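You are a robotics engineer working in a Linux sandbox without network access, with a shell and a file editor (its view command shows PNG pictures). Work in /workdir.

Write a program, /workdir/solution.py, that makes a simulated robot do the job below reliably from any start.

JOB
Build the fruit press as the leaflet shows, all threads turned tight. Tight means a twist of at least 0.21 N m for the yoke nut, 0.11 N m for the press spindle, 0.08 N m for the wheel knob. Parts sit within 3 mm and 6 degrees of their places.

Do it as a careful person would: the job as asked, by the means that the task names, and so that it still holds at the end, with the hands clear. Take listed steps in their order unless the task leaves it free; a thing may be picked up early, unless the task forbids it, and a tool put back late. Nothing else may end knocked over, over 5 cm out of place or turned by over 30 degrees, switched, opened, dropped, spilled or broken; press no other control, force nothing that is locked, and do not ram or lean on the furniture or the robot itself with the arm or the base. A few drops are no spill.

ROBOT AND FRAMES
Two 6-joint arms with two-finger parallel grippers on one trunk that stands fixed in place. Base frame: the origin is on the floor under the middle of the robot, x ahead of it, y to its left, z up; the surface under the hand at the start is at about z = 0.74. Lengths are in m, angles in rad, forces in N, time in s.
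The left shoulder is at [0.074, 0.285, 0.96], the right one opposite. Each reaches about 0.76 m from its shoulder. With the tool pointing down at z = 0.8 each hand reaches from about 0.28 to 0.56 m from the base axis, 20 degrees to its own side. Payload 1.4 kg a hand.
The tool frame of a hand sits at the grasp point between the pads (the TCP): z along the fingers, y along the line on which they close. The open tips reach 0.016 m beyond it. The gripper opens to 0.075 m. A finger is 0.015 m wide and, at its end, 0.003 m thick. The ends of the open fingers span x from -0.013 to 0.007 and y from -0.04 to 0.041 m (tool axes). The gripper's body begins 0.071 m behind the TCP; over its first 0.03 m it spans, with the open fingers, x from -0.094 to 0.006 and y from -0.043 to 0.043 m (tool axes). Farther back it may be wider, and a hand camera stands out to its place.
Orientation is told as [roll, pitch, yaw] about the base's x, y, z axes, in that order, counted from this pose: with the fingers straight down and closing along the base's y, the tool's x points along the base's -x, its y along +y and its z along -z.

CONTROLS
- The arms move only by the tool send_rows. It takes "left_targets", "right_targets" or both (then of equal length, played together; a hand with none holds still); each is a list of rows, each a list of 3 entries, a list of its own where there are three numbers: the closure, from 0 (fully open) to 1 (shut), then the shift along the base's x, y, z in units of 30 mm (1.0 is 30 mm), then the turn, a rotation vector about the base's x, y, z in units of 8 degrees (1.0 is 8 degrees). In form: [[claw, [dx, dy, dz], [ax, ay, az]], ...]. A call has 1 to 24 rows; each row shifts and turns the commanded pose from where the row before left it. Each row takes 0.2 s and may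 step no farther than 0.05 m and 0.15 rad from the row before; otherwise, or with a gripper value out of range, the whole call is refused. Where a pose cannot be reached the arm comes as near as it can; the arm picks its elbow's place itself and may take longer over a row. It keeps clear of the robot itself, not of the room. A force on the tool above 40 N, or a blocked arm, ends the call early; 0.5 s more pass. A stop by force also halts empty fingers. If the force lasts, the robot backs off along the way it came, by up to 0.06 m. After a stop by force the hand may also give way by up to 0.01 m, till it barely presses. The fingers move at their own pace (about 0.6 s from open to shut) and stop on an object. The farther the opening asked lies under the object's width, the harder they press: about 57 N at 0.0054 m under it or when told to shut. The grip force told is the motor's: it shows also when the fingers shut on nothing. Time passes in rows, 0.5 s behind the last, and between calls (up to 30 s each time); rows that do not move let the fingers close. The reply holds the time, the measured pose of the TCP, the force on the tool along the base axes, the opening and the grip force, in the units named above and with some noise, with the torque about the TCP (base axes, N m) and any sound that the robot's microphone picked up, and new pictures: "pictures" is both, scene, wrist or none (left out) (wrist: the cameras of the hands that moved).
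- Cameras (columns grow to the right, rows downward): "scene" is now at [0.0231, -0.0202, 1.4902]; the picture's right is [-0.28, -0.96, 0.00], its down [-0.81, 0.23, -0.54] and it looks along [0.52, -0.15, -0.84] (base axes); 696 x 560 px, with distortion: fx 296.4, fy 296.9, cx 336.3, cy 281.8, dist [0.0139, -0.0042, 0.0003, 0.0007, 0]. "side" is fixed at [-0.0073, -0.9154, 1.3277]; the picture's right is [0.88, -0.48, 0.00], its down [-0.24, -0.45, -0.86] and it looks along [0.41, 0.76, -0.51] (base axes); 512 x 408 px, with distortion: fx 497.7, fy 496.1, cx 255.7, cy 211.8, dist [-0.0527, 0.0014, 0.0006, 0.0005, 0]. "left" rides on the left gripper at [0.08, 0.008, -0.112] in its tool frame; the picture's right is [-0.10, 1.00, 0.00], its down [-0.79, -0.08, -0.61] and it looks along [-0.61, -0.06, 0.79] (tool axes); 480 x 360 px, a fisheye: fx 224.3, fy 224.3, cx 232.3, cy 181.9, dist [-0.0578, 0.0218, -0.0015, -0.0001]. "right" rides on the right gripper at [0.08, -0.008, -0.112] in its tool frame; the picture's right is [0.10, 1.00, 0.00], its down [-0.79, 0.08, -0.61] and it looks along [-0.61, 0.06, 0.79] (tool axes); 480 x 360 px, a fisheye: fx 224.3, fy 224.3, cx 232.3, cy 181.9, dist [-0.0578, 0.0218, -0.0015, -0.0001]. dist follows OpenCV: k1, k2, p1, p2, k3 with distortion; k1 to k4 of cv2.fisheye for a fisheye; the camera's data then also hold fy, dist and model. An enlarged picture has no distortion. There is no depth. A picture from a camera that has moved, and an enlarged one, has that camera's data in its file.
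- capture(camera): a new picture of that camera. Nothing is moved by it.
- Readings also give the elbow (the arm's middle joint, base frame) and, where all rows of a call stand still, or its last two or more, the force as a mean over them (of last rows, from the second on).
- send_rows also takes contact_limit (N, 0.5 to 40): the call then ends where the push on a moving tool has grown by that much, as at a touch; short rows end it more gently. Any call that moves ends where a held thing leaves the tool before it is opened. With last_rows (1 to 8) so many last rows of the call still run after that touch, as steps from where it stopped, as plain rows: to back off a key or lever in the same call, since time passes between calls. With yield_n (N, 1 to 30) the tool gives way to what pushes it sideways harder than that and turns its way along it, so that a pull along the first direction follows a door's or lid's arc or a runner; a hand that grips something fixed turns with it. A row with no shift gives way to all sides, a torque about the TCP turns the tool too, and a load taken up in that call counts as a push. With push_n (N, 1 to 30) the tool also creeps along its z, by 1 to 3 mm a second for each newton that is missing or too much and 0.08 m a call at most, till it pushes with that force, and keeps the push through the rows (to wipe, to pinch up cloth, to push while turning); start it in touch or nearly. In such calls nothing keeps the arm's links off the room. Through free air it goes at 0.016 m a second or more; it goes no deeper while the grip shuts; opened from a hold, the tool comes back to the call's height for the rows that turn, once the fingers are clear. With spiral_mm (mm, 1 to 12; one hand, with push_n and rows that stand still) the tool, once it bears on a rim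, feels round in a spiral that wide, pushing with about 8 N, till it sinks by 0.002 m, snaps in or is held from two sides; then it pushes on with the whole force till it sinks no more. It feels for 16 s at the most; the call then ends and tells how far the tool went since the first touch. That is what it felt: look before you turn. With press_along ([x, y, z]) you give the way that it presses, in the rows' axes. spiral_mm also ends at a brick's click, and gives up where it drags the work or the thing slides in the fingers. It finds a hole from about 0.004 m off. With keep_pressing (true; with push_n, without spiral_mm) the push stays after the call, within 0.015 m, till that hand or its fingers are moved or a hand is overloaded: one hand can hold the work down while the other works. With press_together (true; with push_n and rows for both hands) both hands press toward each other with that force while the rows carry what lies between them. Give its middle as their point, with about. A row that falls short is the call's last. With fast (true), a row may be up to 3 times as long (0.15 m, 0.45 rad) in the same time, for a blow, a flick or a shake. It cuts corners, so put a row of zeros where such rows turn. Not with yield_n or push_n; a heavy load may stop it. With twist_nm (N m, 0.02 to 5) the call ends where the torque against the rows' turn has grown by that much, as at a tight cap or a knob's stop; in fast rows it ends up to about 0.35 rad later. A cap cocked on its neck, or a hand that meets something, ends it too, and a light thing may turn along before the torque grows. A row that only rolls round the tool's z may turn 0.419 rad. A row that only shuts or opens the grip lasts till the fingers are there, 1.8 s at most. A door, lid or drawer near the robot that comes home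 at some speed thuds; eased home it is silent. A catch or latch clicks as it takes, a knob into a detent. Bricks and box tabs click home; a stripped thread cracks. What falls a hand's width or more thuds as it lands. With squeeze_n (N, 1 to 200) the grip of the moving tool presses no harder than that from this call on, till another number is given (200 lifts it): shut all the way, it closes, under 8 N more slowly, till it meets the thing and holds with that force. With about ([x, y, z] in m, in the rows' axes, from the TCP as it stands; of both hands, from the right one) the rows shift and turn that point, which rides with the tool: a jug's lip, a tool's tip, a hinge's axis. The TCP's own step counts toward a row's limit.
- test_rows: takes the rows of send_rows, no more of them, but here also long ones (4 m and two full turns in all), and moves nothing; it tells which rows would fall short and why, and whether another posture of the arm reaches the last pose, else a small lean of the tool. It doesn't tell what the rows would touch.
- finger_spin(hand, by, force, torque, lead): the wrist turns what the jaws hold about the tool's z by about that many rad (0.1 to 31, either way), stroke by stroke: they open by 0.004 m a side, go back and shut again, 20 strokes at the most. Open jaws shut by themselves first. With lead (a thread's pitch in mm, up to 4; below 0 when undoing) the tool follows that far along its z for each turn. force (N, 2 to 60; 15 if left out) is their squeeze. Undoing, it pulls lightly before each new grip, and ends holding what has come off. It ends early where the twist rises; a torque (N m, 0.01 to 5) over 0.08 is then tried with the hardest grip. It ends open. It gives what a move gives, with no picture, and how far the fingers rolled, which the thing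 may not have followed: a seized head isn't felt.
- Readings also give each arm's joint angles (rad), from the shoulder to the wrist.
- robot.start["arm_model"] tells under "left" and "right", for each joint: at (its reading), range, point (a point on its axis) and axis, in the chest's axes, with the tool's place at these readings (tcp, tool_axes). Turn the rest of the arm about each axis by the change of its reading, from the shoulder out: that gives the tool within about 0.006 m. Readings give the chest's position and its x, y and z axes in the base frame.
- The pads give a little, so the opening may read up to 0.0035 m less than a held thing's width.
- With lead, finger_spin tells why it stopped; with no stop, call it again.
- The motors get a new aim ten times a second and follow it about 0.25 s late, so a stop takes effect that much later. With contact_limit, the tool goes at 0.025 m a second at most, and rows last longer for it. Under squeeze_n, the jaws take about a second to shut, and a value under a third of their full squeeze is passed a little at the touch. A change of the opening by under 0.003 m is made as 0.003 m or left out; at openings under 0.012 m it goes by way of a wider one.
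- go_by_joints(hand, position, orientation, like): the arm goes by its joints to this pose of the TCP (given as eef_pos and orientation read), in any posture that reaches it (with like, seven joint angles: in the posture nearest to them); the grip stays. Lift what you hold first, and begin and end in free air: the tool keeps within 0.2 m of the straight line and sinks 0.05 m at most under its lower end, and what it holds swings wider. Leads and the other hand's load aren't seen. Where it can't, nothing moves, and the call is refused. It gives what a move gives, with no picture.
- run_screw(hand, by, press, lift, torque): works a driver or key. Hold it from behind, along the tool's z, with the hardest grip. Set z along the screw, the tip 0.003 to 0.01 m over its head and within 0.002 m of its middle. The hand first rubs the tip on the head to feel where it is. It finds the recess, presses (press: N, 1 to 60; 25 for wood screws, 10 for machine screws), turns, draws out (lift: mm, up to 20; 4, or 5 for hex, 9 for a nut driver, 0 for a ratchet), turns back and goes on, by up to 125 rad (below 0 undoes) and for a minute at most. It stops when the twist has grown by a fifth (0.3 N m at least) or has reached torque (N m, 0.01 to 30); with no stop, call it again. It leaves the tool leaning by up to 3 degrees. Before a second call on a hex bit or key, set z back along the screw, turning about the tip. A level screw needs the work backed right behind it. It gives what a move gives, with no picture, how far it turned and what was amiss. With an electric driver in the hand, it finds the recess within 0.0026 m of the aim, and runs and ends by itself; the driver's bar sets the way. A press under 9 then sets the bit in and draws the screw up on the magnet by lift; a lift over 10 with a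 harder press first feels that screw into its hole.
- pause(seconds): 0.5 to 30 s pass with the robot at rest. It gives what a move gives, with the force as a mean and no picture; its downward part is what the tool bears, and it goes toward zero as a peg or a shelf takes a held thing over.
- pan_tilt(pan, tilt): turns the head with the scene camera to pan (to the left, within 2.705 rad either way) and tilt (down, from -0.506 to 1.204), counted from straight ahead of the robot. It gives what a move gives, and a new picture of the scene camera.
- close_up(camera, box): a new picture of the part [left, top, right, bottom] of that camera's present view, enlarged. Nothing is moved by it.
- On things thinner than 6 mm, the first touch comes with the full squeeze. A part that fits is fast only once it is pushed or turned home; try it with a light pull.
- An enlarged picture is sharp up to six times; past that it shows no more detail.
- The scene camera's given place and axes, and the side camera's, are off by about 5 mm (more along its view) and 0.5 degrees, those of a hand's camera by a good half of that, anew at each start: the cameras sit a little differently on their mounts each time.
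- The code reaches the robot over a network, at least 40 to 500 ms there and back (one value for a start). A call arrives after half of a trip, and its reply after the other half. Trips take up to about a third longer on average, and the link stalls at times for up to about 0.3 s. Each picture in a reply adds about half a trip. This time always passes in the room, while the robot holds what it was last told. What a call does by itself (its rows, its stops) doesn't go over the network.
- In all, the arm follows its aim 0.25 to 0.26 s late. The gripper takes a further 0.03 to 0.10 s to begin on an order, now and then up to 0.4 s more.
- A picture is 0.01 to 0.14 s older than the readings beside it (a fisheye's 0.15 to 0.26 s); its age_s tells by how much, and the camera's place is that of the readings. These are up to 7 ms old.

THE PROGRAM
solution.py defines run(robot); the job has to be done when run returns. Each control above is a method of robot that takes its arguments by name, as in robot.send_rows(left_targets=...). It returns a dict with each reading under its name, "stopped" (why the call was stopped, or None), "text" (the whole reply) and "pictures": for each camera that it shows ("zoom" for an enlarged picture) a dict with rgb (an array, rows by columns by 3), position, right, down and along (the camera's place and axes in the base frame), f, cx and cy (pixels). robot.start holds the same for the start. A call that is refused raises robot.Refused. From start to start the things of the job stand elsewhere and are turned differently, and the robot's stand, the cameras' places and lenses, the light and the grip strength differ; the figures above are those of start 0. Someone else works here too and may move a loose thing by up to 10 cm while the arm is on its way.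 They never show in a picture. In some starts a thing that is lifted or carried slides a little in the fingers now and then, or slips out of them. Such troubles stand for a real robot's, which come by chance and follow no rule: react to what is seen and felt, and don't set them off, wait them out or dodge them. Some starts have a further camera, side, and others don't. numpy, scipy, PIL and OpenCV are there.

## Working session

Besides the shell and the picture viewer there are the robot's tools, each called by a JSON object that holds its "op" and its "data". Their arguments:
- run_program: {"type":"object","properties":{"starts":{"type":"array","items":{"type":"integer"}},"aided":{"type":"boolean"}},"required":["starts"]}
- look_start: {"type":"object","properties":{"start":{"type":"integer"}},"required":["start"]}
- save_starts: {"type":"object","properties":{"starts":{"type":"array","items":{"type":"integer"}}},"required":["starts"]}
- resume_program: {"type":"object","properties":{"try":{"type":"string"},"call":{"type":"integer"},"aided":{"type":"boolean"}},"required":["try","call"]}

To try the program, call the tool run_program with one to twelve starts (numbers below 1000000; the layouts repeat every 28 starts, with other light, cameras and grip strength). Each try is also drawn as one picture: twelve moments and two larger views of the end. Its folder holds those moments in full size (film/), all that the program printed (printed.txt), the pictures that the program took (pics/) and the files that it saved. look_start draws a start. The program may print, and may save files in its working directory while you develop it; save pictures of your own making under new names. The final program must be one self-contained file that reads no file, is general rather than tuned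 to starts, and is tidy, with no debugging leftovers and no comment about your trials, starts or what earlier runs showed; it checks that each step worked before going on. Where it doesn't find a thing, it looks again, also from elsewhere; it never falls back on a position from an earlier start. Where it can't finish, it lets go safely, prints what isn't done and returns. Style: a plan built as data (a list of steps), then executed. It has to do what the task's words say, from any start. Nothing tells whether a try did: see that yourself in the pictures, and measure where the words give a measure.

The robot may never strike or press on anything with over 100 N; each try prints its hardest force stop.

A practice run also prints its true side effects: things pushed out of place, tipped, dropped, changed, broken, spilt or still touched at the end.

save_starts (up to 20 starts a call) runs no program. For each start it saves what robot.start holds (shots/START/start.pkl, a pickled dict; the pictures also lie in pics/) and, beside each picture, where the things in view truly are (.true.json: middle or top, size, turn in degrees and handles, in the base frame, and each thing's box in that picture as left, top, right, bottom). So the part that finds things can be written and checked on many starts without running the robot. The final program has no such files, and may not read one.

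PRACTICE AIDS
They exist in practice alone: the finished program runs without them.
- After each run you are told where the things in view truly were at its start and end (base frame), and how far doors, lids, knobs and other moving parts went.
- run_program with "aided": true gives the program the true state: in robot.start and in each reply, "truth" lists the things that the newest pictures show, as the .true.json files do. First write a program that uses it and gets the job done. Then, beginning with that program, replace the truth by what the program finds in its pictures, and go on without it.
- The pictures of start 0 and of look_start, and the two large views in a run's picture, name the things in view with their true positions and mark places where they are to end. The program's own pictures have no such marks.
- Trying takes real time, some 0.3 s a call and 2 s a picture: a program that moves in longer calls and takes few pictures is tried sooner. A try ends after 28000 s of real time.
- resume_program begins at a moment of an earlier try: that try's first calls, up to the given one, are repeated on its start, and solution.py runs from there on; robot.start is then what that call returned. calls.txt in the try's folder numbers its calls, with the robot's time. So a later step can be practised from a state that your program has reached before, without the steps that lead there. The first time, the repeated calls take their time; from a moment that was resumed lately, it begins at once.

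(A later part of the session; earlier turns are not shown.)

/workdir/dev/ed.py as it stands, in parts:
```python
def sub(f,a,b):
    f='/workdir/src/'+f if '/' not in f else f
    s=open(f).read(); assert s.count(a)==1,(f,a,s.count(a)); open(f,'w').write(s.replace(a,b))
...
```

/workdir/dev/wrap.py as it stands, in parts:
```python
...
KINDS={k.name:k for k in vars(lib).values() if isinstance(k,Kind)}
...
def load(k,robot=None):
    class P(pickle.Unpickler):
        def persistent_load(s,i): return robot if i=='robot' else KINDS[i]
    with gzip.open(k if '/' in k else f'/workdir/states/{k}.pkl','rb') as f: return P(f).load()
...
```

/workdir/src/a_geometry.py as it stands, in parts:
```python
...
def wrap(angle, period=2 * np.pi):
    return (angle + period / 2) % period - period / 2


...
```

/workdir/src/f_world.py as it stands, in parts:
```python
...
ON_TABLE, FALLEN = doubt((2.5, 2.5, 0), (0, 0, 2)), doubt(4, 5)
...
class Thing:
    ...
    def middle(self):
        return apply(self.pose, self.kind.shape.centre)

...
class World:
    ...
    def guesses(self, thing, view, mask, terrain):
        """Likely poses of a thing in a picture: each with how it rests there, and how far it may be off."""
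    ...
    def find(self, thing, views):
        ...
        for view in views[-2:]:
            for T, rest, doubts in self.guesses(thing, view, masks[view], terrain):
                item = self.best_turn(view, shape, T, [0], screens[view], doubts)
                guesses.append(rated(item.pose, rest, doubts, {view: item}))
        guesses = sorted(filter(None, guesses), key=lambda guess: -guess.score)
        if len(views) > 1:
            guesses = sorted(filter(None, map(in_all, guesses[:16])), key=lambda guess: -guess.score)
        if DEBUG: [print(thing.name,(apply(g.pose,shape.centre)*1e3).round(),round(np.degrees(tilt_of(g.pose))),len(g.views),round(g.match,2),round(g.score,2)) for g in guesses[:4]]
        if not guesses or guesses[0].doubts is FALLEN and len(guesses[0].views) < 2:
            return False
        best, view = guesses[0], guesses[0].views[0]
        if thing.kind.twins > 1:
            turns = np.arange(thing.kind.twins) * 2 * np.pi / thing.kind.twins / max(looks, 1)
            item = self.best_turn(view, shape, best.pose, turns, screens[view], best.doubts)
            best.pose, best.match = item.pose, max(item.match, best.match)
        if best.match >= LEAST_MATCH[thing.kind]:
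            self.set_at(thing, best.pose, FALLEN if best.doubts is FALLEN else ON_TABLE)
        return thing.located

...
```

```bash
cd /workdir; cat src/k_plan.py dev/lib.py dev/wrap.py dev/xscrew2.py dev/drop.py dev/fd.py dev/tmpq.py dev/sm.py dev/ed.py
```

```text
# ---------------------------------------------------------------- the plan

@dataclass
class Step:
    text: str
    things: list
    places: list                # each thing goes to one of these that is still free; with none, to within reach


def make_plan(world):
    """The steps of the leaflet, in its order."""
    def places(support, poses, gates_mm, thread=None):
        return [Place(support, local, tuple(np.array(gates_mm) * MM), thread) for local in poses]
    base, sieve, spindle = world.base, world.sieve, world.spindle
    pocket_depth, cap_top = SIEVE_TOP - SIEVE_FLOOR, DISH_FLOOR + SIEVE_FLOOR + BLOCK_TOP - CAP_SOCKET + CAP_HEIGHT
    pockets = places(sieve, around(10, at(STAVE_RING, z=SIEVE_FLOOR)), [(STAVE_LENGTH, 4), (pocket_depth, 1)])
    studs = places(base, around(2, at(POST_X, z=NUT_SEAT)), [(NUT_LEAD_IN, 1.2)],
                   Thread(0.21, (STUD_TOP - NUT_LEAD_IN - NUT_SEAT) * MM, 1.5 * MM))
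    spindle_thread = Thread(0.11, (POST_SHOULDER + BUSH_TOP - THREAD_FOOT - SPINDLE_LEAD_IN - cap_top) * MM, 4 * MM)
    knob_thread = Thread(0.08, (SPINDLE_TOP - KNOB_LEAD_IN - HEX_TOP - HUB_TOP) * MM, 1.5 * MM)
    return [
        Step('stand the base where the hands reach over it', [base], []),
        Step('lay the sieve in the dish', [sieve], places(base, [at(z=DISH_FLOOR)], [(4.1, 1.5)])),
        Step('stand the ten staves in the pockets', world.staves, pockets),
        Step('set the hoop over the staves', [world.hoop],
             places(sieve, [at(z=SIEVE_FLOOR + STAVE_LENGTH - HOOP_SKIRT)], [(HOOP_SKIRT, 1.5)])),
        Step('lower the block into the basket', [world.block],
             places(sieve, [at(z=SIEVE_FLOOR)], [(STAVE_LENGTH + 3, 3), (pocket_depth, 2.5)])),
        Step('set the cap on the block', [world.cap],
             places(world.block, [at(z=BLOCK_TOP - CAP_SOCKET)], [(CAP_SOCKET, 1)])),
        Step('lay the yoke on the posts', [world.yoke],
             places(base, [at(z=POST_SHOULDER)], [(STUD_TOP - POST_SHOULDER, 0.6)])),
        Step('screw the two nuts tight', world.nuts, studs),
        Step('screw the spindle down tight', [spindle],
             places(base, [at(z=cap_top)], [(THREAD_FOOT + SPINDLE_LEAD_IN, 1)], spindle_thread)),
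        Step('set the wheel on the spindle', [world.wheel],
             places(spindle, [at(z=HEX_TOP)], [(SPINDLE_TOP - HEX_TOP, 2.5), (SQUARE_TOP - HEX_TOP, 0.6)])),
        Step('screw the knob tight', [world.knob],
             places(spindle, [at(z=HEX_TOP + HUB_TOP)], [(KNOB_LEAD_IN, 1.2)], knob_thread))]


def run(robot):
    job = Job(robot)
    plan = make_plan(job.world)
    try:
        job.prepare()
        for step in plan:
            job.do(step)
    except (Failed, robot.Refused) as trouble:
        print(f'Stopped: {trouble}.')
    job.retire()
    undone = [step.text for step in plan if job.left(step)]
    print('Not done: ' + '; '.join(undone) if undone else 'The press is built.')
import sys,glob,json,pickle,time,os
for _f in sorted(glob.glob('/workdir/src/*.py')): exec(compile(open(_f).read(),_f,'exec'))
np.set_printoptions(precision=4,suppress=True,linewidth=170)
U=np.r_[[1000]*3,[57.3]*3]
def loadpic(path):
    if path.endswith('.png'): path=path[:-4]
    p=json.load(open(path+'.json')); p['rgb']=cv2.imread(path+'.png')[...,::-1].copy(); return p
def draw(F,k=2,gamma=0.7,im=None):
    if im is None: im=cv2.resize((255*(F.view.rgb[...,::-1]/255.)**gamma).astype('uint8'),None,fx=k,fy=k,interpolation=cv2.INTER_CUBIC)
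    if len(getattr(F,'owner',[])):
        px=F.view.project(F._points()[0]); hits=F.hits if len(getattr(F,'hits',[]))==len(px) else np.zeros(len(px))
        for u,h in zip(px,hits):
            cv2.circle(im,tuple(int(v) for v in ((u+.5)*k-.5)*16),12,(0,255,0) if h>.5 else (0,0,255),-1,cv2.LINE_AA,4)
    return im
def truth(s): 
    out={}
    for f in glob.glob(f'/workdir/shots/{s}/pics/*.true.json'):
        t=json.load(open(f)); 
        for x in (t if isinstance(t,list) else t['things']): out[x['name'],tuple(x['centre'])]=x
    return list(out.values())
DEBUG=os.environ.get('DEBUG')
import lib
from lib import *
import gzip,hashlib,traceback
KINDS={k.name:k for k in vars(lib).values() if isinstance(k,Kind)}
G=dict(n=0,job=None,fits=[],last=None,pic=0)
def log(*a):
    with open('log.txt','a') as f: print(f"[{G['n']}]",*a,file=f)
def crash():
    t=traceback.format_exc(); log(t); print(f"[{G['n']}]",t.strip().split('\n')[-1][:100])
class Proxy:
    def __init__(s,r): s._r=r; s.start=r.start; s.Refused=r.Refused
    def __getattr__(s,name):
        f=getattr(s._r,name)
        def g(**k):
            r=f(**k); G['n']+=1
            if 'left_eef_pos' not in r:
                os.makedirs('looks',exist_ok=True); p=dict(next(iter(r['pictures'].values()))); p['rgb']=cv2.imencode('.png',p['rgb'])[1]; pickle.dump(p,open(f"looks/{G['n']:04d}.pic",'wb')); return r
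            G['last']=r; G['nm']=G['n']
            extra=[l for l in r.get('text','').split('\n') if not l.startswith(('left_','right_','time','chest','head')) and 'joints allow' not in l and 'stops so far' not in l and 'icture' not in l and l.strip()]
            if extra or r.get('stopped'): log('TEXT',r.get('stopped'),' | '.join(extra)[:400])
            return r
        return g
def key(r): return hashlib.md5(repr([r['time'],list(r['left_eef_pos']),list(r['right_eef_pos'])]).encode()).hexdigest()[:12]
def save(tag,extra=None,path=None):
    job=G['job']
    for a in job.arms: a.lens.rgb=a.lens.gx=a.lens.gy=None
    class P(pickle.Pickler):
        def persistent_id(s,o): return 'robot' if isinstance(o,Proxy) else o.name if isinstance(o,Kind) and o.name in KINDS else None
    os.makedirs('/workdir/states',exist_ok=True); k=key(G['last'])
    if not path and G.get('n0')==G['n']: return
    with gzip.open(path or f'/workdir/states/{k}.pkl','wb',1) as f: P(f).dump((job,G['nm'],extra))
    if not path: log('STATE',tag,k,'call',G['nm'],'t',G['last']['time'])
def load(k,robot=None):
    class P(pickle.Unpickler):
        def persistent_load(s,i): return robot if i=='robot' else KINDS[i]
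    with gzip.open(k if '/' in k else f'/workdir/states/{k}.pkl','rb') as f: return P(f).load()
def hook(cls,name,before=None,after=None):
    f=getattr(cls,name)
    def g(s,*a,**k):
        if before: before(s,*a,**k)
        r=f(s,*a,**k)
        if after: after(s,r,*a,**k)
        return r
    setattr(cls,name,g)
def fmt(x,d=1): return '('+' '.join(f'{v:.{d}f}' for v in x)+')'
def ms(i): return f'{i.seen}/{i.match*100:.0f}/{i.weakest*100:.0f}'
def sent(a,r,rows,**k):
    T=a.calibration.pose_at(a.target); P=a.pose
    log(f' {a.hand[0]} rows{len(rows)} z{(P[2,3]-TABLE_Z)*1e3:.0f} lag',fmt((apply(P,PAD)-apply(T,PAD))*1e3),fmt(np.degrees(rlog(P[:3,:3]@T[:3,:3].T))),'F',fmt(a.force,0),'M',fmt(a.moment,2),f'w{a.opening*1e3:.1f}')
def refined(f,r,*a,**k):
    if f not in G['fits']: G['fits'].append(f)
def before_look(j,arm,*a,**k):
    if isinstance(arm.robot,Proxy): os.makedirs('looks',exist_ok=True); save('',(arm,a,k),f"looks/{G['n']+1:04d}.pkl")
    G['fits']=[]; G['was']=(arm.pose,arm.hold,{t:t.pose for t in j.world.located()}); G['t0']=time.process_time()
def after_look(j,view,arm,wanted=(),points=None,half=0):
    P,H,was=G['was']; ts=[t for t in j.world.things if t.sighting and t.sighting.seen>=12 and t.located]; ts=sorted(ts,key=lambda t:(t not in wanted,-t.sighting.seen))[:4]
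    s=' '.join(f"{t.name.split()[-1]}:{ms(t.sighting)}"+(fmt((t.middle-apply(was[t],t.kind.shape.centre))*1e3) if t in wanted else '') for t in ts)
    mine=[f for f in G['fits'] if f.camera is None]
    h=f" held {ms(mine[-1].items[0])} d"+fmt(twist_of(pose(-PAD)@arm.hold@inv(H)@pose(PAD))*U) if arm.held and mine else ''
    log(' LOOK',arm.hand[0],'corr',fmt((arm.pose[:3,3]-P[:3,3])*1e3),fmt(np.degrees(rlog(arm.pose[:3,:3]@P[:3,:3].T))),s+h,f"{time.process_time()-G['t0']:.1f}s")
    items=[Item(t.kind.shape,t.pose) for t in j.world.in_view(view)]+([Item(arm.held.kind.shape,arm.pose@arm.hold)] if arm.held else [])
    if items:
        F=Fit(view,items,None,arm.screens()); F._sample()
        if len(F.owner):
            px,nn,_=F._linearise(); wh,st=view.edges_across(px,nn,2.5); F.hits=(np.minimum(2*st,1)*np.exp(-.5*(wh/.9)**2)).max(1)
        os.makedirs('ov',exist_ok=True); cv2.imwrite(f"ov/{G['n']:04d}.jpg",draw(F,1.5),[1,88])
hook(Arm,'_send',after=sent); hook(Fit,'refine',after=refined); hook(Job,'look',before_look,after_look)
def bcarry(j,thing,m): log('CARRY',thing.name,m.take.arm.hand,f'tilt {np.degrees(tilt_of(m.take.pose)):.0f}/{np.degrees(tilt_of(m.give.pose)):.0f} gaps {m.take.gap*1e3:.0f}/{m.give.gap*1e3:.0f} cost {m.cost:.1f} to',m.place.support.name if m.place.support else 'table',fmt(m.place.local[:3,3]*1e3,0)); save('carry')
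def acarry(j,r,thing,m):
    if thing.located: log('PLACED',thing.name,fmt(twist_of(inv(m.place.pose@m.fold)@thing.pose)*U))
hook(Job,'carry',bcarry,acarry)
hook(Job,'put',lambda j,t,m:save('put',(t,m)))
hook(Job,'screw',lambda j,*a:save('screw',a),lambda j,r,t,*a:log('SCREWED',t.name,t.tight))
hook(Job,'pull',lambda j,g,s:(log('PULL',fmt(s*1e3)),save('pull')))
hook(Arm,'find_fingers',after=lambda a,r:log('fingers',a.hand,a.mount_known,fmt(a.mount[:3,3]*1e3)))
hook(Job,'find_again',lambda j,s=None:log('MISSING',s and s.name,[t.name for t in j.world.missing()]),lambda j,r,s=None:log('NOTE still missing',[t.name for t in j.world.missing()]))
hook(World,'set_at',after=lambda w,r,t,T,s:log('FOUND' if w.spare is not None else 'found',t.name,fmt(t.middle*1e3,0),f'tilt {np.degrees(tilt_of(t.pose)):.0f}',t.support and t.support.name))
hook(Job,'do',lambda j,s:log('STEP',s.text))
hook(Job,'recover',lambda j,m:(log('NOTE mishap',m),save('recover',str(m))))
def begin(robot):
    robot=Proxy(robot); G['last']=robot.start
    if robot.start['time']==0:
        job=G['job']=Job(robot); job.prepare(); log('missing',[t.name for t in job.world.things if not t.located]); save('prepared'); return job,None
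    k=key(robot.start)
    if not os.path.exists(f'/workdir/states/{k}.pkl'):
        c=[(abs(float(l.split()[-1])-robot.start['time']),-int(f.split('/')[-2][:3]),l.split()[3]) for f in glob.glob(f'/workdir/runs/*_start{START()}/log.txt') for l in open(f) if '] STATE' in l]
        k=min(c)[2]; log('nearest state',min(c))
    job,G['n'],extra=load(k,robot); G['job']=job; G['n0']=G['nm']=G['n']
    for a in job.arms:
        m=a.motors; a.take(robot.start); log('resumed',fmt(np.degrees(a.motors-m),2))
    return job,extra

def START(): return int(os.getcwd().split('start')[-1].split('_')[0])
class Replay:
    def __init__(s,d,n): s.d,s.n=d,n
    def pic(s):
        p=pickle.load(open(f'{s.d}/looks/{s.n:04d}.pic','rb')); p['rgb']=cv2.imdecode(p['rgb'],1); s.n+=1; return p
    def capture(s,camera): return {'pictures':{camera:s.pic()}}
    def close_up(s,**k): return {'pictures':{'zoom':s.pic()}}
def replay(d,n):
    job,_,(arm,a,k)=load(f'{d}/looks/{n:04d}.pkl',Replay(d,n)); G['job']=job; G['n']=n; return job,arm,a,k
from wrap import *
prod=Job.screw
def xs(job,thing,place,grasp,start):
    if thing.kind is not KNOB: return prod(job,thing,place,grasp,start)
    save('xscrew',(thing,place,grasp,start))
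    arm=grasp.arm; axis=place.pose[:3,3]; first=thing.pose; h0=first[2,3]-axis[2]
    for d in range(3,22,3):
        arm.follow(arm.straight(raised(start,-d*MM),3*MM),still=1); h=arm.pose[2,3]-start[2,3]; log('AT probe',d,round(h*1e3,1))
        if -h<d*MM-6*MM: break
    h+=h0
    stroke=np.pi/3*min(3,job.planner.sweep(arm,start,axis,-1)//(np.pi/3)); log('AT stroke',stroke,'h',h)
    def path(a0,a1,z0,z1,step):
        n=int(abs(a1-a0)/step)+1
        return arm.joints_for(np.array([raised(turned_about(start,axis,-a),z-h0) for a,z in zip(np.linspace(a0,a1,n+1)[1:],np.linspace(z0,z1,n+1)[1:])]))
    def ang(): return wrap(yaw_of(start@inv(arm.pose))-1.5)+1.5
    def where(t):
        log('AT',t,f'h {(arm.pose[2,3]-start[2,3]+h0)*1e3:.1f} yaw {np.degrees(ang()):.1f} M {arm.moment[2]:.2f} F',fmt(arm.force,0),f'w {arm.opening*1e3:.1f}')
        assert abs(arm.opening-grasp.width)<5*MM,'lost'
    behind=0; dz=(1.5 if thing.kind is SPINDLE else .6)*MM*stroke/np.pi
    for k in range(36):
        press=3*MM*(k<3)
        arm.jaws(0); where(f'grip {k}')
        try: arm.follow(path(0,stroke,h-press,h-dz-press,.14),exact=False,twist_nm=1.5*place.thread.torque); where(f'turned {k}')
        except Blocked:
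            where('blocked'); a=ang(); a0=a; n=0
            while a<stroke+.1 and n<30:
                arm.follow(path(a,a+.035,h-dz*a/stroke,h-dz*a/stroke,.06),exact=False,still=2); a+=.035; n+=1; where(f'a {a:.2f}')
                if abs(arm.moment[2])>(.4 if thing.kind is SPINDLE else 1.2) or 'crack' in G['last']['text']:
                    thing.tight=True; break
            if thing.tight:
                thing.put(raised(turned_about(first,axis,-ang()-behind),h-h0),place.support,doubt((.4,.4,2),(.7,.7,45 if thing.kind is SPINDLE else 2))); save('tight',(thing,place,grasp,start)); return
        behind+=stroke; h-=dz
        start=raised(start,grasp.pose[2,3]-start[2,3]); T=raised(start,h-h0); arm.follow([*path(stroke,0,h+6*MM,h+6*MM,.41)[:-1],*arm.descent(T,6*MM)],exact=False,fast=True,jaws=grasp.opening,still=1); arm.settle(T,3*MM)
        thing.put(raised(turned_about(first,axis,-behind),h-h0),place.support,doubt((.2,.2,1.5),(.4,.4,4)))
        job.look(arm,[thing],apply(thing.pose,thing.kind.shape.skin))
        if thing.shown: h=thing.pose[2,3]-axis[2]
        log('AT seen',k,thing.shown,round(h*1e3,1))
        assert h>-12*MM
    raise KeyError('never tight')
Job.screw=xs
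# dev only: lets a carried thing go after some rows, to practise finding it
from wrap import *
send0=Arm._send
def send(a,rows,**k):
    n=G.get('drop')
    if n is None or not a.held: return send0(a,rows,**k)
    if n>=len(rows): G['drop']=n-len(rows); return send0(a,rows,**k)
    G['drop']=None; c=1-(a.held_width+5*MM)/WIDEST
    try: send0(a,rows[:n]+[[c]+r[1:] for r in rows[n:n+2]]+[[1,[0,0,0],[0,0,0]]]*3,**k)
    except Blocked: pass
    a.resume(1.0); a.take(a.robot.pause(seconds=1)); log('NOTE dropped',a.held.name,'from',fmt((apply(a.pose@a.hold,a.held.kind.shape.centre)-UP*TABLE_Z)*1e3,0))
    raise Blocked('dropped')
Arm._send=send
def bfind(w,views):
    if w.spare is None: return
    os.makedirs('finds',exist_ok=True)
    vs=[(dict(rgb=cv2.imencode('.png',view.rgb)[1],f=view.focal[0],fy=view.focal[1],cx=view.centre[0],cy=view.centre[1],model=view.model,dist=view.dist,position=view.pose[:3,3],right=view.pose[:3,0],down=view.pose[:3,1],along=view.pose[:3,2]),[(i.shape is PALM,i.pose) for i in view.screens]) for view in views]
    save('',vs,f"finds/{G['n']:04d}.pkl")
hook(World,'find_missing',bfind)
def show_truth(robot,p):
    t=robot._r.capture(camera='scene').get('truth') or []; G['n']+=1
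    t=sorted([x for x in t if 'centre' in x],key=lambda x:norm(np.array(x['centre'][:2])-p[:2]))[:6]
    for x in t: log('TRUTH',{k:v for k,v in x.items() if k!='box'})
from wrap import *
import lib
lib.ROBOT_BODY=ROBOT.shape
def mkview(v,scr):
    v['rgb']=cv2.imdecode(v['rgb'],1); view=View(v); view.screens=[Item(PALM if p else FINGERS[(-1,1)[k-1]],T,rides=True) for k,(p,T) in enumerate(scr)]; return view
def getfind(s,n,run='029'):
    job,_,vs=load(f'/workdir/runs/{run}_start{s}/finds/{n:04d}.pkl'); G['job']=job
    for t in job.world.things:
        if t.slack is not None and np.allclose(t.slack,FALLEN): t.slack=FALLEN
    return job,[mkview(*x) for x in (vs if isinstance(vs,list) else [vs])]
def crop_at(view,im,p,half,k=1):
    u=view.project(p).astype(int)*k; half=np.array(half)*k; im=np.pad(im,((600,600),(600,600),(0,0))); u+=600
    return im[u[1]-half[1]:u[1]+half[1],u[0]-half[0]:u[0]+half[0]]
def over(w,v,k=1): return draw(Fit(v,[Item(t.kind.shape,t.pose) for t in w.located() if t.kind is STAVE],freedom(v.pose,.7,.1),w.screens(v,w.staves)).refine((2,)),k)
from fd import *
rows=[]; sys.modules['wrap'].log=lambda *a:None
for s in map(int,sys.argv[1:]):
    row=[]; ns=[int(f[-8:-4]) for f in sorted(glob.glob(f'/workdir/runs/029_start{s}/finds/*'))]
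    for n,n2 in zip(ns,ns[1:]):
        job,(v,)=getfind(s,n); w=job.world; _,(v2,)=getfind(s,n2)
        if v.screens or len(row)>=4 or not v2.screens: continue
        t0=time.time()
        for t in w.staves:
            if t.located and not t.support: t.lose(t.middle)
        job.head.whole=lambda:None; job.head.table_view=lambda w:v
        _,gone=job.head.check(())
        for t in gone: t.lose(t.middle)
        m=w.missing(); w.find_missing([v,v2])
        print(s,n,round(time.time()-t0),' '.join(f"{t.name.split()[-1]}:"+(fmt(t.middle*1e3,0)+f'{np.degrees(tilt_of(t.pose)):.0f}' if t.located else '-') for t in m))
        row.append(crop_at(v,over(w,v),w.rack.middle,(230,130)))
    rows.append(np.hstack(row+[row[0]*0]*(4-len(row))))
cv2.imwrite(f'../v/f{s}.jpg',np.vstack(rows))
import sys,re
# compact summary of a run's log: one line per carry
for d in sys.argv[1:]:
    print('==',d); cur=None; out=[]
    for l in open(d+'/log.txt'):
        m=re.match(r'\[(\d+)\] (.*)',l)
        if not m:
            if re.match(r'\w+[.\w]*: ',l): out.append('  !'+l.strip()[:150])
            continue
        n,t=int(m[1]),m[2]
        if t.startswith('CARRY'): cur=dict(n=n,looks=0,moves=0,put=None); out.append(f"{n} "+re.sub(r' (tilt|gaps|cost)','',t[6:].split(' to ')[0])+(' >table' if 'to table' in t else ' >home' if ('to rack' in t or 'to holder' in t) else ''))
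        elif t.startswith('STATE put') and cur: cur['put']=n; cur['looks0']=cur['looks']; out[-1]+=f' put@{t.split()[4]}'
        elif t.startswith('STATE carry'): out[-1]+=f' @{t.split()[4]}'
        elif t.startswith('STATE screw') and out: out[-1]+=f' screw@{t.split()[4]}'
        elif t.startswith(' LOOK') and cur: cur['looks']+=1
        elif t.startswith('PLACED'): out[-1]+=f" calls {(cur['put'] or n)-cur['n']}+{n-(cur['put'] or n)} looks {cur['looks']} "+t[t.index('('):]
        elif t.startswith(('PULL','MISSING','FOUND','TEXT','missing','NOTE','SCREW')) and t!='missing []' and t.strip()!='TEXT None stops so far: 1': out.append(f'  {n} {t[:130]}')
    print('\n'.join(out))
def sub(f,a,b):
    f='/workdir/src/'+f if '/' not in f else f
    s=open(f).read(); assert s.count(a)==1,(f,a,s.count(a)); open(f,'w').write(s.replace(a,b))
def between(f,a,b,new):
    f='/workdir/src/'+f if '/' not in f else f
    s=open(f).read(); assert s.count(a)==1,(f,a,s.count(a)); i=s.index(a); j=s.index(b,i+1) if b else len(s); open(f,'w').write(s[:i]+new+s[j:])
```

```bash
cd /workdir/dev; cat allsurvey.sh allplan.sh s2.py p2.py; cat > e_.py <<'E'
from ed import *
sub('/workdir/dev/wrap.py',"return 'robot' if isinstance(o,Proxy) else","return 'robot' if isinstance(o,Proxy) else 'FALLEN' if o is FALLEN else 'ON_TABLE' if o is ON_TABLE else")
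sub('/workdir/dev/wrap.py',"return robot if i=='robot' else KINDS[i]","return robot if i=='robot' else FALLEN if i=='FALLEN' else ON_TABLE if i=='ON_TABLE' else KINDS[i]")
E
python3 e_.py; ls ../runs/029_start0/finds ../runs/029_start2/finds; grep -h "NOTE drop\|TRUTH" ../runs/029_start0/log.txt | cut -c1-200 | head -40
```

```text
export OMP_NUM_THREADS=1 OPENBLAS_NUM_THREADS=1; cd /workdir/dev
python3 s2.py 008_start{0..9} > /tmp/sa.txt 2>&1 & python3 s2.py 008_start{10,11} 011_start{12..19} > /tmp/sb.txt 2>&1; wait; cat /tmp/sa.txt /tmp/sb.txt | sed 's/array//g'
export OMP_NUM_THREADS=1 OPENBLAS_NUM_THREADS=1; cd /workdir/dev
python3 p2.py {0..9} > /tmp/pa.txt 2>&1 & python3 p2.py {10..19} > /tmp/pb.txt 2>&1; wait; cat /tmp/pa.txt /tmp/pb.txt
from wrap import *
class Fake:
    def __init__(s,d):
        s.full=loadpic(sorted(glob.glob(d+'/pics/*_scene.png'))[-1]); s.z=[p for p in map(loadpic,sorted(glob.glob(d+'/pics/*zoom.png'))) if p['position'][2]>1.4]; s.i=0; s.boxes=[]
    def capture(s,camera): return {'pictures':{'scene':s.full}}
def survey(d):
    R=Fake(d); w=World(); H=Head(R,w)
    def enl(whole,points): H.v=H._view(stitched(R.z)); return H.v
    H.enlarged=enl; fits=[]; f0=w.fit; w.fit=lambda *a,**k:(fits.append(f0(*a,**k)),fits[-1])[1]
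    H.survey(); del w.fit; return w,H,fits[-1],R
def topmap(w,k=2):
    T=w.terrain(); im=cv2.applyColorMap(np.clip(np.sqrt(T.heights/800.)*255,0,255).astype('uint8'),cv2.COLORMAP_JET)
    im[(np.kron(w.spare>0,np.ones((5,5)))>0)&(T.heights==0)]=(200,200,200)
    return im[::-1,::-1][::k,::k].copy()
def dumpw(w,s):
    class P(pickle.Pickler):
        def persistent_id(s,o): return o.name if isinstance(o,Kind) else None
    for t in w.things: t.sighting=None
    os.makedirs('/workdir/worlds',exist_ok=True)
    with gzip.open(f'/workdir/worlds/{s}.pkl','wb',1) as f: P(f).dump(w)
if __name__=='__main__':
  for d in sys.argv[1:]:
    t0=time.time(); w,H,F,R=survey('../runs/'+d); s=int(d.split('start')[1]); errs=[]
    names={'press base':w.base,'sieve base':w.sieve,'top hoop':w.hoop,'press block':w.block,'thrust cap':w.cap,'press yoke':w.yoke}
    for t in truth(s%28):
        th=names.get(t['name'])
        if th and th.located: errs.append(np.round((th.middle[:2]-t['centre'][:2])*1000).astype(int).tolist())
    print(s,round(time.time()-t0),'missing',[t.name for t in w.things if not t.located],' '.join(f'{t.name.split()[-1][:4]}{t.sighting.match*100:.0f}' for t in w.things[:13] if t.sighting),'err',np.abs(errs-np.mean(errs,0)).max().round())
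    cv2.imwrite(f'../v/s{s}.png',draw(F,1)); cv2.imwrite(f'../v/m{s}.png',topmap(w,3)); dumpw(w,s)
# the whole job on a perfect kinematic robot, without pictures

from wrap import *
W=sys.modules["wrap"]; W.log=lambda *a:None; W.save=lambda *a,**k:None
OUT=[]; S=dict(width=None,rows=0,turn=0)
class R0:
    def __init__(s,n): s.start=pickle.load(open(f'/workdir/shots/{n}/start.pkl','rb'))
def send(a,rows,**k):
    S['rows']+=len(rows)+5; a.motors=a.target-a.play*a.sides
    a.opening=max((1-a.closure)*WIDEST,S['width'] if a.closure==1 else 0)
    if 'twist_nm' in k:
        th,pl=S['screw']; S['turn']+=th.pose[2,3]-pl.pose[2,3]<.0004
        if S['turn']>0:
            if S['turn']>1: a.target=S['t']; a.motors=a.target-a.play*a.sides
            else: a.target=(S['t']+a.target)/2; a.motors=a.target-a.play*a.sides
            S['t']=a.target; raise Blocked('twist')
    S['t']=a.target
Arm._send=send
class Seen: fits=True
def look(j,arm,wanted=(),points=None,half=0):
    arm.calibration.looks+=1
    for t in j.world.things: t.sighting=Seen; t.doubt=np.minimum(t.doubt,.01) if t.doubt is not None else None
Job.look=look
def rf(j,t,g): S['width']=g.width; S['turn']=0
hook(Job,'reach_for',rf); hook(Job,'screw',lambda j,t,p,*a:S.update(screw=(t,p)))
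def bc(j,th,mv):
    a=mv.take.arm; OUT.append((th.name.split()[-1][:5]+':' if th.kind is not STAVE else '')+f'{a.hand[0]}{np.degrees(tilt_of(mv.take.pose)):.0f}'+('' if mv.take.firm else 'm')+('' if mv.take.gap>.009 else f'g{mv.take.gap*1e3:.0f}')+('' if mv.give.gap>.009 else f'G{mv.give.gap*1e3:.0f}')+(f's{j.planner.sweep(a,mv.give.pose,mv.place.pose[:3,3],-1):.1f}' if mv.place.thread else '')+('>' if mv.place.support in (None,j.world.rack,j.world.holder) else ''))
hook(Job,'carry',bc)
hook(Job,'pull',lambda j,g,s:OUT.append(f'pull{norm(s)*1e3:.0f}{g.arm.hand[0]}'))
def rec(j,m): raise KeyError(m)
Job.recover=rec
def make(n):
    w=load(f'/workdir/worlds/{n}.pkl'); job=G['job']=Job(R0(n)); job.world=job.planner.world=job.head.world=w
    for t,xy in {7:{w.cap:(0.385,0.098),w.nuts[1]:(0.363,0.033),w.knob:(0.352,-0.03)},1:{w.cap:(0.21,-0.287)},12:{w.wheel:(0.2,0.55)}}.get(n,{}).items():
        if not t.located: t.put(flat(*xy),None,ON_TABLE)
    for a in job.arms: a.target=a.farthest=job.PARKED[a.hand].copy(); a.motors=a.target.copy(); a.parked=True; a.aim=forward(a.hand,a.motors); a.opening=.07; a.mount_known=True
    return job
def whole(job):
    for st in make_plan(job.world): job.do(st)
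if __name__=='__main__':
  for n in map(int,sys.argv[1:]):
    t0=time.time(); OUT.clear(); S['rows']=0; job=make(n)
    try: whole(job)
    except KeyError as e: e=e.args[0]; OUT.append('FAILED '+str(e)+' @'+'<'.join(f.name for f in traceback.extract_tb(e.__traceback__)[::-1] if f.name!='g')[:40])
    print(n,' '.join(OUT),f"[{S['rows']*.2:.0f}s {time.time()-t0:.0f}cpu]",flush=True)
../runs/029_start0/finds:
0035.pkl
0038.pkl
0057.pkl
0060.pkl
0078.pkl
0081.pkl
0099.pkl
0102.pkl
0125.pkl
0128.pkl
0153.pkl
0156.pkl

../runs/029_start2/finds:
0036.pkl
0038.pkl
0041.pkl
0059.pkl
0061.pkl
0064.pkl
0083.pkl
0086.pkl
0104.pkl
0106.pkl
0109.pkl
0137.pkl
0140.pkl
0161.pkl
0164.pkl
[22] NOTE drop stave 1 after 9
[25] NOTE dropped stave 1 from (284 -380 153)
[36] TRUTH {'name': 'press yoke', 'centre': [0.438, -0.398, 0.752], 'size': [0.214, 0.026, 0.024], 'yaw': -99.0, 'tilt': 0, 'foot_top_z': [0.74, 0.764]}
[36] TRUTH {'name': 'press block', 'centre': [0.55, -0.335, 0.782], 'size': [0.081, 0.081, 0.084], 'yaw': -47.0, 'tilt': 0, 'foot_top_z': [0.74, 0.824]}
[36] TRUTH {'name': 'beech stave', 'centre': [0.342, -0.415, 0.786], 'size': [0.008, 0.024, 0.076], 'yaw': -19.0, 'tilt': 0, 'foot_top_z': [0.748, 0.824]}
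[36] TRUTH {'name': 'beech stave', 'centre': [0.359, -0.363, 0.786], 'size': [0.008, 0.024, 0.076], 'yaw': -19.0, 'tilt': 0, 'foot_top_z': [0.748, 0.824]}
[36] TRUTH {'name': 'beech stave', 'centre': [0.324, -0.467, 0.786], 'size': [0.008, 0.024, 0.076], 'yaw': -19.0, 'tilt': 0, 'foot_top_z': [0.748, 0.824]}
[36] TRUTH {'name': 'beech stave', 'centre': [0.377, -0.311, 0.786], 'size': [0.008, 0.024, 0.076], 'yaw': -19.0, 'tilt': 0, 'foot_top_z': [0.748, 0.824]}
[44] NOTE drop stave 8 after 7
[47] NOTE dropped stave 8 from (356 -326 152)
[58] TRUTH {'name': 'beech stave', 'centre': [0.317, -0.408, 0.788], 'size': [0.008, 0.024, 0.076], 'yaw': -19.0, 'tilt': 49, 'foot_top_z': [0.76, 0.816]}
[58] TRUTH {'name': 'beech stave', 'centre': [0.287, -0.396, 0.786], 'size': [0.008, 0.024, 0.076], 'yaw': -19.0, 'tilt': 4, 'foot_top_z': [0.748, 0.824]}
[58] TRUTH {'name': 'beech stave', 'centre': [0.359, -0.363, 0.786], 'size': [0.008, 0.024, 0.076], 'yaw': -19.0, 'tilt': 0, 'foot_top_z': [0.748, 0.824]}
[58] TRUTH {'name': 'beech stave', 'centre': [0.306, -0.345, 0.786], 'size': [0.008, 0.024, 0.076], 'yaw': -19.0, 'tilt': 0, 'foot_top_z': [0.748, 0.824]}
[58] TRUTH {'name': 'beech stave', 'centre': [0.324, -0.467, 0.786], 'size': [0.008, 0.024, 0.076], 'yaw': -19.0, 'tilt': 0, 'foot_top_z': [0.748, 0.824]}
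[58] TRUTH {'name': 'beech stave', 'centre': [0.271, -0.449, 0.786], 'size': [0.008, 0.024, 0.076], 'yaw': -19.0, 'tilt': 0, 'foot_top_z': [0.748, 0.824]}
[66] NOTE drop stave 5 after 6
[68] NOTE dropped stave 5 from (330 -287 153)
[79] TRUTH {'name': 'beech stave', 'centre': [0.328, -0.228, 0.752], 'size': [0.008, 0.024, 0.076], 'yaw': 20.0, 'tilt': 90, 'foot_top_z': [0.74, 0.764]}
[79] TRUTH {'name': 'thrust cap', 'centre': [0.349, -0.192, 0.748], 'size': [0.035, 0.035, 0.017], 'yaw': -121.0, 'tilt': 0, 'foot_top_z': [0.74, 0.757]}
[79] TRUTH {'name': 'beech stave', 'centre': [0.377, -0.311, 0.786], 'size': [0.008, 0.024, 0.076], 'yaw': -19.0, 'tilt': 0, 'foot_top_z': [0.748, 0.824]}
[79] TRUTH {'name': 'beech stave', 'centre': [0.307, -0.345, 0.786], 'size': [0.008, 0.024, 0.076], 'yaw': -19.0, 'tilt': 0, 'foot_top_z': [0.748, 0.824]}
[79] TRUTH {'name': 'beech stave', 'centre': [0.36, -0.363, 0.786], 'size': [0.008, 0.024, 0.076], 'yaw': -19.0, 'tilt': 0, 'foot_top_z': [0.748, 0.824]}
[79] TRUTH {'name': 'beech stave', 'centre': [0.287, -0.396, 0.786], 'size': [0.008, 0.024, 0.076], 'yaw': -19.0, 'tilt': 4, 'foot_top_z': [0.748, 0.824]}
[87] NOTE drop stave 10 after 4
[89] NOTE dropped stave 10 from (383 -305 136)
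[100] TRUTH {'name': 'beech stave', 'centre': [0.347, -0.282, 0.768], 'size': [0.008, 0.024, 0.076], 'yaw': -110.0, 'tilt': 90, 'foot_top_z': [0.764, 0.772]}
[100] TRUTH {'name': 'beech stave', 'centre': [0.328, -0.228, 0.752], 'size': [0.008, 0.024, 0.076], 'yaw': 20.0, 'tilt': 90, 'foot_top_z': [0.74, 0.764]}
[100] TRUTH {'name': 'beech stave', 'centre': [0.307, -0.345, 0.786], 'size': [0.008, 0.024, 0.076], 'yaw': -19.0, 'tilt': 0, 'foot_top_z': [0.748, 0.824]}
[100] TRUTH {'name': 'thrust cap', 'centre': [0.349, -0.192, 0.748], 'size': [0.035, 0.035, 0.017], 'yaw': -121.0, 'tilt': 0, 'foot_top_z': [0.74, 0.757]}
[100] TRUTH {'name': 'beech stave', 'centre': [0.36, -0.363, 0.786], 'size': [0.008, 0.024, 0.076], 'yaw': -19.0, 'tilt': 0, 'foot_top_z': [0.748, 0.824]}
[100] TRUTH {'name': 'beech stave', 'centre': [0.287, -0.396, 0.786], 'size': [0.008, 0.024, 0.076], 'yaw': -19.0, 'tilt': 4, 'foot_top_z': [0.748, 0.824]}
[113] NOTE drop thrust cap after 4
[115] NOTE dropped thrust cap from (357 -185 105)
[126] TRUTH {'name': 'thrust cap', 'centre': [0.362, -0.187, 0.748], 'size': [0.035, 0.035, 0.017], 'yaw': -121.0, 'tilt': 0, 'foot_top_z': [0.74, 0.757]}
[126] TRUTH {'name': 'beech stave', 'centre': [0.328, -0.228, 0.752], 'size': [0.008, 0.024, 0.076], 'yaw': 20.0, 'tilt': 90, 'foot_top_z': [0.74, 0.764]}
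[126] TRUTH {'name': 'beech stave', 'centre': [0.347, -0.282, 0.768], 'size': [0.008, 0.024, 0.076], 'yaw': -110.0, 'tilt': 90, 'foot_top_z': [0.764, 0.772]}
[126] TRUTH {'name': 'press base', 'centre': [0.521, -0.126, 0.826], 'size': [0.22, 0.185, 0.172], 'yaw': -106.0, 'tilt': 0, 'foot_top_z': [0.74, 0.912]}
[126] TRUTH {'name': 'beech stave', 'centre': [0.307, -0.345, 0.786], 'size': [0.008, 0.024, 0.076], 'yaw': -19.0, 'tilt': 0, 'foot_top_z': [0.748, 0.824]}
[126] TRUTH {'name': 'beech stave', 'centre': [0.36, -0.363, 0.786], 'size': [0.008, 0.024, 0.076], 'yaw': -19.0, 'tilt': 0, 'foot_top_z': [0.748, 0.824]}
```

```bash
cd /workdir/dev; cat > e_.py <<'E'
from ed import *
sub('f_world.py',"""        if not guesses or guesses[0].doubts is FALLEN and len(guesses[0].views) < 2:
            return False
        best, view = guesses[0], guesses[0].views[0]
""","""        best = next((guess for guess in guesses if guess.doubts is not FALLEN or len(guess.views) > 1), None)
        if not best or best.score < guesses[0].score - 0.1:
            return False
        view = best.views[0]
""")
E
python3 e_.py; time bash allsurvey.sh
```

```text
0 7 missing [] base87 rack85 siev72 hoop85 bloc92 yoke91 hold87 whee81 cap94 nut78 nut77 knob89 spin52 err 10.0
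1 7 missing ['thrust cap'] base87 rack82 siev76 hoop81 bloc93 yoke94 hold88 whee79 nut71 nut71 knob89 spin51 err 11.0
2 7 missing [] base89 rack77 siev78 hoop86 bloc92 yoke94 hold92 whee79 cap91 nut87 nut75 knob90 spin55 err 11.0
3 7 missing [] base86 rack86 siev69 hoop86 bloc92 yoke92 hold86 whee81 cap90 nut82 nut81 knob80 spin55 err 10.0
4 7 missing [] base88 rack86 siev76 hoop87 bloc92 yoke94 hold89 whee80 cap93 nut84 nut81 knob88 spin49 err 11.0
5 7 missing [] base87 rack83 siev82 hoop81 bloc89 yoke93 hold87 whee80 cap87 nut76 nut69 knob77 spin45 err 10.0
6 6 missing [] base88 rack85 siev76 hoop84 bloc93 yoke91 hold86 whee79 cap91 nut73 nut72 knob90 spin48 err 10.0
7 6 missing ['thrust cap', 'second nut', 'knob'] base89 rack85 siev79 hoop86 bloc92 yoke91 hold89 whee82 nut79 spin51 err 10.0
8 7 missing [] base88 rack84 siev78 hoop86 bloc92 yoke94 hold95 whee82 cap92 nut80 nut71 knob87 spin57 err 10.0
9 7 missing [] base87 rack79 siev84 hoop85 bloc90 yoke94 hold90 whee81 cap88 nut83 nut76 knob85 spin49 err 10.0
10 7 missing [] base87 rack85 siev76 hoop84 bloc90 yoke93 hold90 whee80 cap83 nut79 nut72 knob87 spin47 err 10.0
11 6 missing [] base88 rack86 siev77 hoop85 bloc92 yoke91 hold88 whee80 cap94 nut84 nut84 knob89 spin50 err 11.0
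12 10 missing ['hand wheel'] base87 rack88 siev79 hoop82 bloc89 yoke90 hold90 cap92 nut79 nut76 knob90 spin50 err 8.0
13 10 missing [] base88 rack84 siev81 hoop87 bloc91 yoke93 hold88 whee79 cap91 nut83 nut75 knob87 spin45 err 10.0
14 8 missing [] base85 rack87 siev69 hoop86 bloc93 yoke92 hold90 whee78 cap88 nut79 nut76 knob90 spin53 err 10.0
15 9 missing [] base86 rack84 siev80 hoop83 bloc91 yoke92 hold89 whee80 cap90 nut74 nut78 knob87 spin48 err 10.0
16 9 missing [] base88 rack87 siev75 hoop84 bloc92 yoke91 hold85 whee83 cap91 nut87 nut84 knob89 spin47 err 11.0
17 9 missing [] base87 rack84 siev77 hoop81 bloc91 yoke92 hold90 whee81 cap87 nut79 nut77 knob87 spin52 err 10.0
18 9 missing [] base87 rack85 siev79 hoop77 bloc90 yoke92 hold89 whee81 cap91 nut76 nut71 knob88 spin56 err 10.0
19 9 missing [] base88 rack85 siev73 hoop87 bloc92 yoke95 hold86 whee84 cap91 nut80 nut74 knob90 spin55 err 11.0
real	1m30.078s
user	2m33.842s
sys	0m4.429s
```

```bash
cd /workdir/dev; time bash allplan.sh
```

```text
0 cap:r0> knob:r10> pull120r sieve:r10 r0 r0 r0 r10 r10 r10 r0 r10 r10G6 r20 hoop:l50 block:r10 cap:r0 yoke:r0 nut:r0s3.2 nut:l30s1.5 spind:r20s2.3 wheel:l40 knob:r10g6s2.7 [1296s 28cpu]
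1 pull20r sieve:r0 r0 r10 r0 r10 r10 r10 r10 r10G6 r20 r20 hoop:l50 block:r10 cap:r10g6 yoke:r0 nut:r0s3.2 nut:r0s3.2 spind:r10s2.7 wheel:l10> wheel:r10 knob:r10s2.8 [1178s 26cpu]
2 pull30r sieve:r0 r0 r0 r0 r20 r10 r0m> r10 r10 r10G6 r20 r40 hoop:l30 block:r10 cap:r0 yoke:r0 nut:r0s3.2 nut:r30s3.0 spind:r10s2.7 wheel:l10> wheel:r10 knob:r10s2.9 [1192s 30cpu]
3 cap:r0> nut:r0> nut:r20> pull160r sieve:l10 r20 r0 r0 r10 r0 r10 r10 r10 r10G6 r20 FAILED no hand gets at the hoop @move<advance<do [509s 21cpu]
4 nut:r0> nut:r0> knob:r0> pull170r sieve:l0 r20 r20 r0 r10 r0 r10 r10 r0 r10 r10G6 hoop:l40 block:r20 cap:r20 yoke:r10 nut:r0s3.2 nut:r10s2.8 spind:r20s2.3 wheel:l20 knob:r10s2.4 [1259s 28cpu]
5 sieve:r0 r0 r0 r0 r10 r10 r10 r0 r10G6 r20 r10 hoop:r0 block:r10 cap:r0 yoke:r0 nut:r0s3.2 nut:r10s3.1 spind:r10s2.5 wheel:l20> wheel:r10 knob:r10s2.9 [1143s 22cpu]
6 knob:r0> pull70r sieve:r0 r0 r0 r0 r10 r10 r10 r10G6 r0 r20 r20 hoop:l40 block:r10 cap:r20 yoke:r0m> yoke:r0 nut:r0s3.2 nut:l30s1.4 spind:r10s2.6 wheel:l0> wheel:r10 knob:r10s2.9 [1301s 27cpu]
7 knob:r0> pull110r sieve:l0 r10 r0 r10 r10 r0 r0 r10G6 r10 r20 r20 hoop:l50 block:r20 cap:r10 yoke:r10 nut:r10s3.1 nut:l20s2.1 spind:r20s2.0 wheel:l40 knob:r20s2.1 [1194s 24cpu]
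8 sieve:r0 r0 r0 r0 r10 r10 r10 r0 r10 r10G6 r20 hoop:l40 block:r10 cap:r0 yoke:r0g6 nut:r0s3.2 nut:l0> nut:r10s2.8 spind:r10s2.4 wheel:l20> wheel:r10 knob:r10s2.5 [1212s 22cpu]
9 sieve:r0 r0 r0 r0 r10 r10 r10g6 r10 r10 r10G6 r20 hoop:r30 block:r10 cap:r0 yoke:r0 nut:r0s3.2 nut:r30s2.6 spind:r10s2.4 wheel:l0> wheel:r10 knob:r10s2.9 [1134s 22cpu]
10 knob:r0> pull90r sieve:l10 r10 r0 r0 r10 r0 r10 r10 r10 r10G6 r10> r20 hoop:l30 block:r10 cap:r0 yoke:r0 nut:r0s3.2 nut:r10s2.5 spind:r10s2.2 wheel:l30 knob:r10s2.9 [1216s 30cpu]
11 cap:r0> nut:l20> knob:r0G6> pull210r sieve:l30 r0 r0 r0 r10 r10 r10 r10G6 r0 r20 r20 hoop:l50 block:r40 cap:r10 yoke:r0 nut:r20s3.1 nut:r0s3.2 spind:r20s2.6 wheel:l40 knob:r40s2.4 [1259s 26cpu]
12 cap:l0> nut:l0> pull170l sieve:l0 r10 r0 r10 r10G6 r20 r20 r20 r20 r40 r20> l30 hoop:l0 block:l50 cap:l0 FAILED no hand gets at the yoke @move<advance<do [623s 26cpu]
13 cap:r0> nut:l10> knob:r0> pull170r sieve:l20 r0 r0 r10 r10 r0 r0 r10 r10 r10G6 r20 hoop:l50 block:r30 cap:r0 yoke:r10 nut:r10s3.2 FAILED no hand gets at the second nut @move<advance<do [785s 25cpu]
14 pull50r sieve:r0 r0 r0 r0 r10 r10 r10 r0 r0 r10G6 r20 hoop:r30 block:r10 cap:r0 yoke:r0m> yoke:r0 nut:r0s3.2 nut:r10s2.8 spind:r10s2.4 wheel:l0> wheel:r10 knob:r10s2.9 [1209s 24cpu]
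15 cap:r0> nut:r0> pull90r sieve:r10 r10 r0 r0 r10 r0 r10 r10 r10 r10G6 r20 hoop:l20 block:r10 cap:r0 yoke:r0g6 nut:r0s3.2 nut:l20s1.9 spind:r10s2.2 wheel:l30 knob:r10s2.9 [1268s 27cpu]
16 cap:r0> nut:r10> pull180r sieve:l20 r0 r0 r0 r10 r10 r0 r10 r10 r10G6 r20 FAILED no hand gets at the hoop @move<advance<do [484s 18cpu]
17 knob:r0> pull80r sieve:l0 r0 r0 r0 r10 r10 r0 r10 r0 r10G6 r20 hoop:l30 block:r20 cap:r0 yoke:r0 nut:r0s3.2 nut:r10s2.7 spind:r10s2.3 wheel:l0> wheel:r10 knob:r10s2.9 [1228s 25cpu]
18 nut:r0> pull70r sieve:r10 r0 r0 r0 r10 r10 r10 r0 r0 r10G6 r20 hoop:l30 block:r20 cap:r0 yoke:r0 nut:r0s3.2 nut:r10s2.8 spind:r10s2.4 wheel:l0> wheel:r10 knob:r10s2.7 [1219s 25cpu]
19 pull70r sieve:r0 r0 r0 r0 r10 r10 r10 r0 r10G6 r10 r20 hoop:l40 block:r10 cap:r0 yoke:r0 nut:r0s3.2 nut:r0s3.2 spind:r20s2.4 wheel:l0> wheel:r10 knob:r10s3.0 [1169s 24cpu]
real	4m11.094s
user	7m53.988s
sys	0m22.117s
```

```bash
cd /workdir/dev; cat > tmpq.py <<'E'
from p2 import *
for n in range(20):
    w=load(f'/workdir/worlds/{n}.pkl')
    o=[]
    for t in w.things[:13]:
        if t.located:
            d={h:norm(t.middle[:2]-SHOULDER[h][:2]) for h in HANDS}; h=min(d,key=d.get)
            if d[h]>.56: o.append(f'{t.name.split()[-1]}:{h[0]}{d[h]*1e3:.0f}')
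    print(n,' '.join(o))
E
python3 tmpq.py; python3 - <<'E'
import cv2,numpy as np
ims=[cv2.imread(f'/workdir/v/m{s}.png')[30:330,50:550] for s in (3,16,12,13)]
cv2.imwrite('/workdir/v/tmp.png',np.vstack([np.hstack(ims[:2]),np.hstack(ims[2:])]))
E
```

```text
0 hoop:l674 wheel:l633
1 hoop:l668
2 hoop:l583
3 hoop:l705
4 hoop:l669
5 wheel:l567
6 hoop:l632
7 hoop:l672 wheel:l622
8 hoop:l630 wheel:l571
9 hoop:l563
10 hoop:l625 wheel:l586
11 base:r586 hoop:l696 block:r603 wheel:l630
12 block:l651 holder:r676 spindle:r676
13 base:r567 hoop:l686 block:r601 wheel:l624 nut:l727
14 hoop:r615
15 hoop:l582
16 base:r566 hoop:l707 block:r600
17 hoop:l589
18 hoop:l609
19 hoop:l669
```

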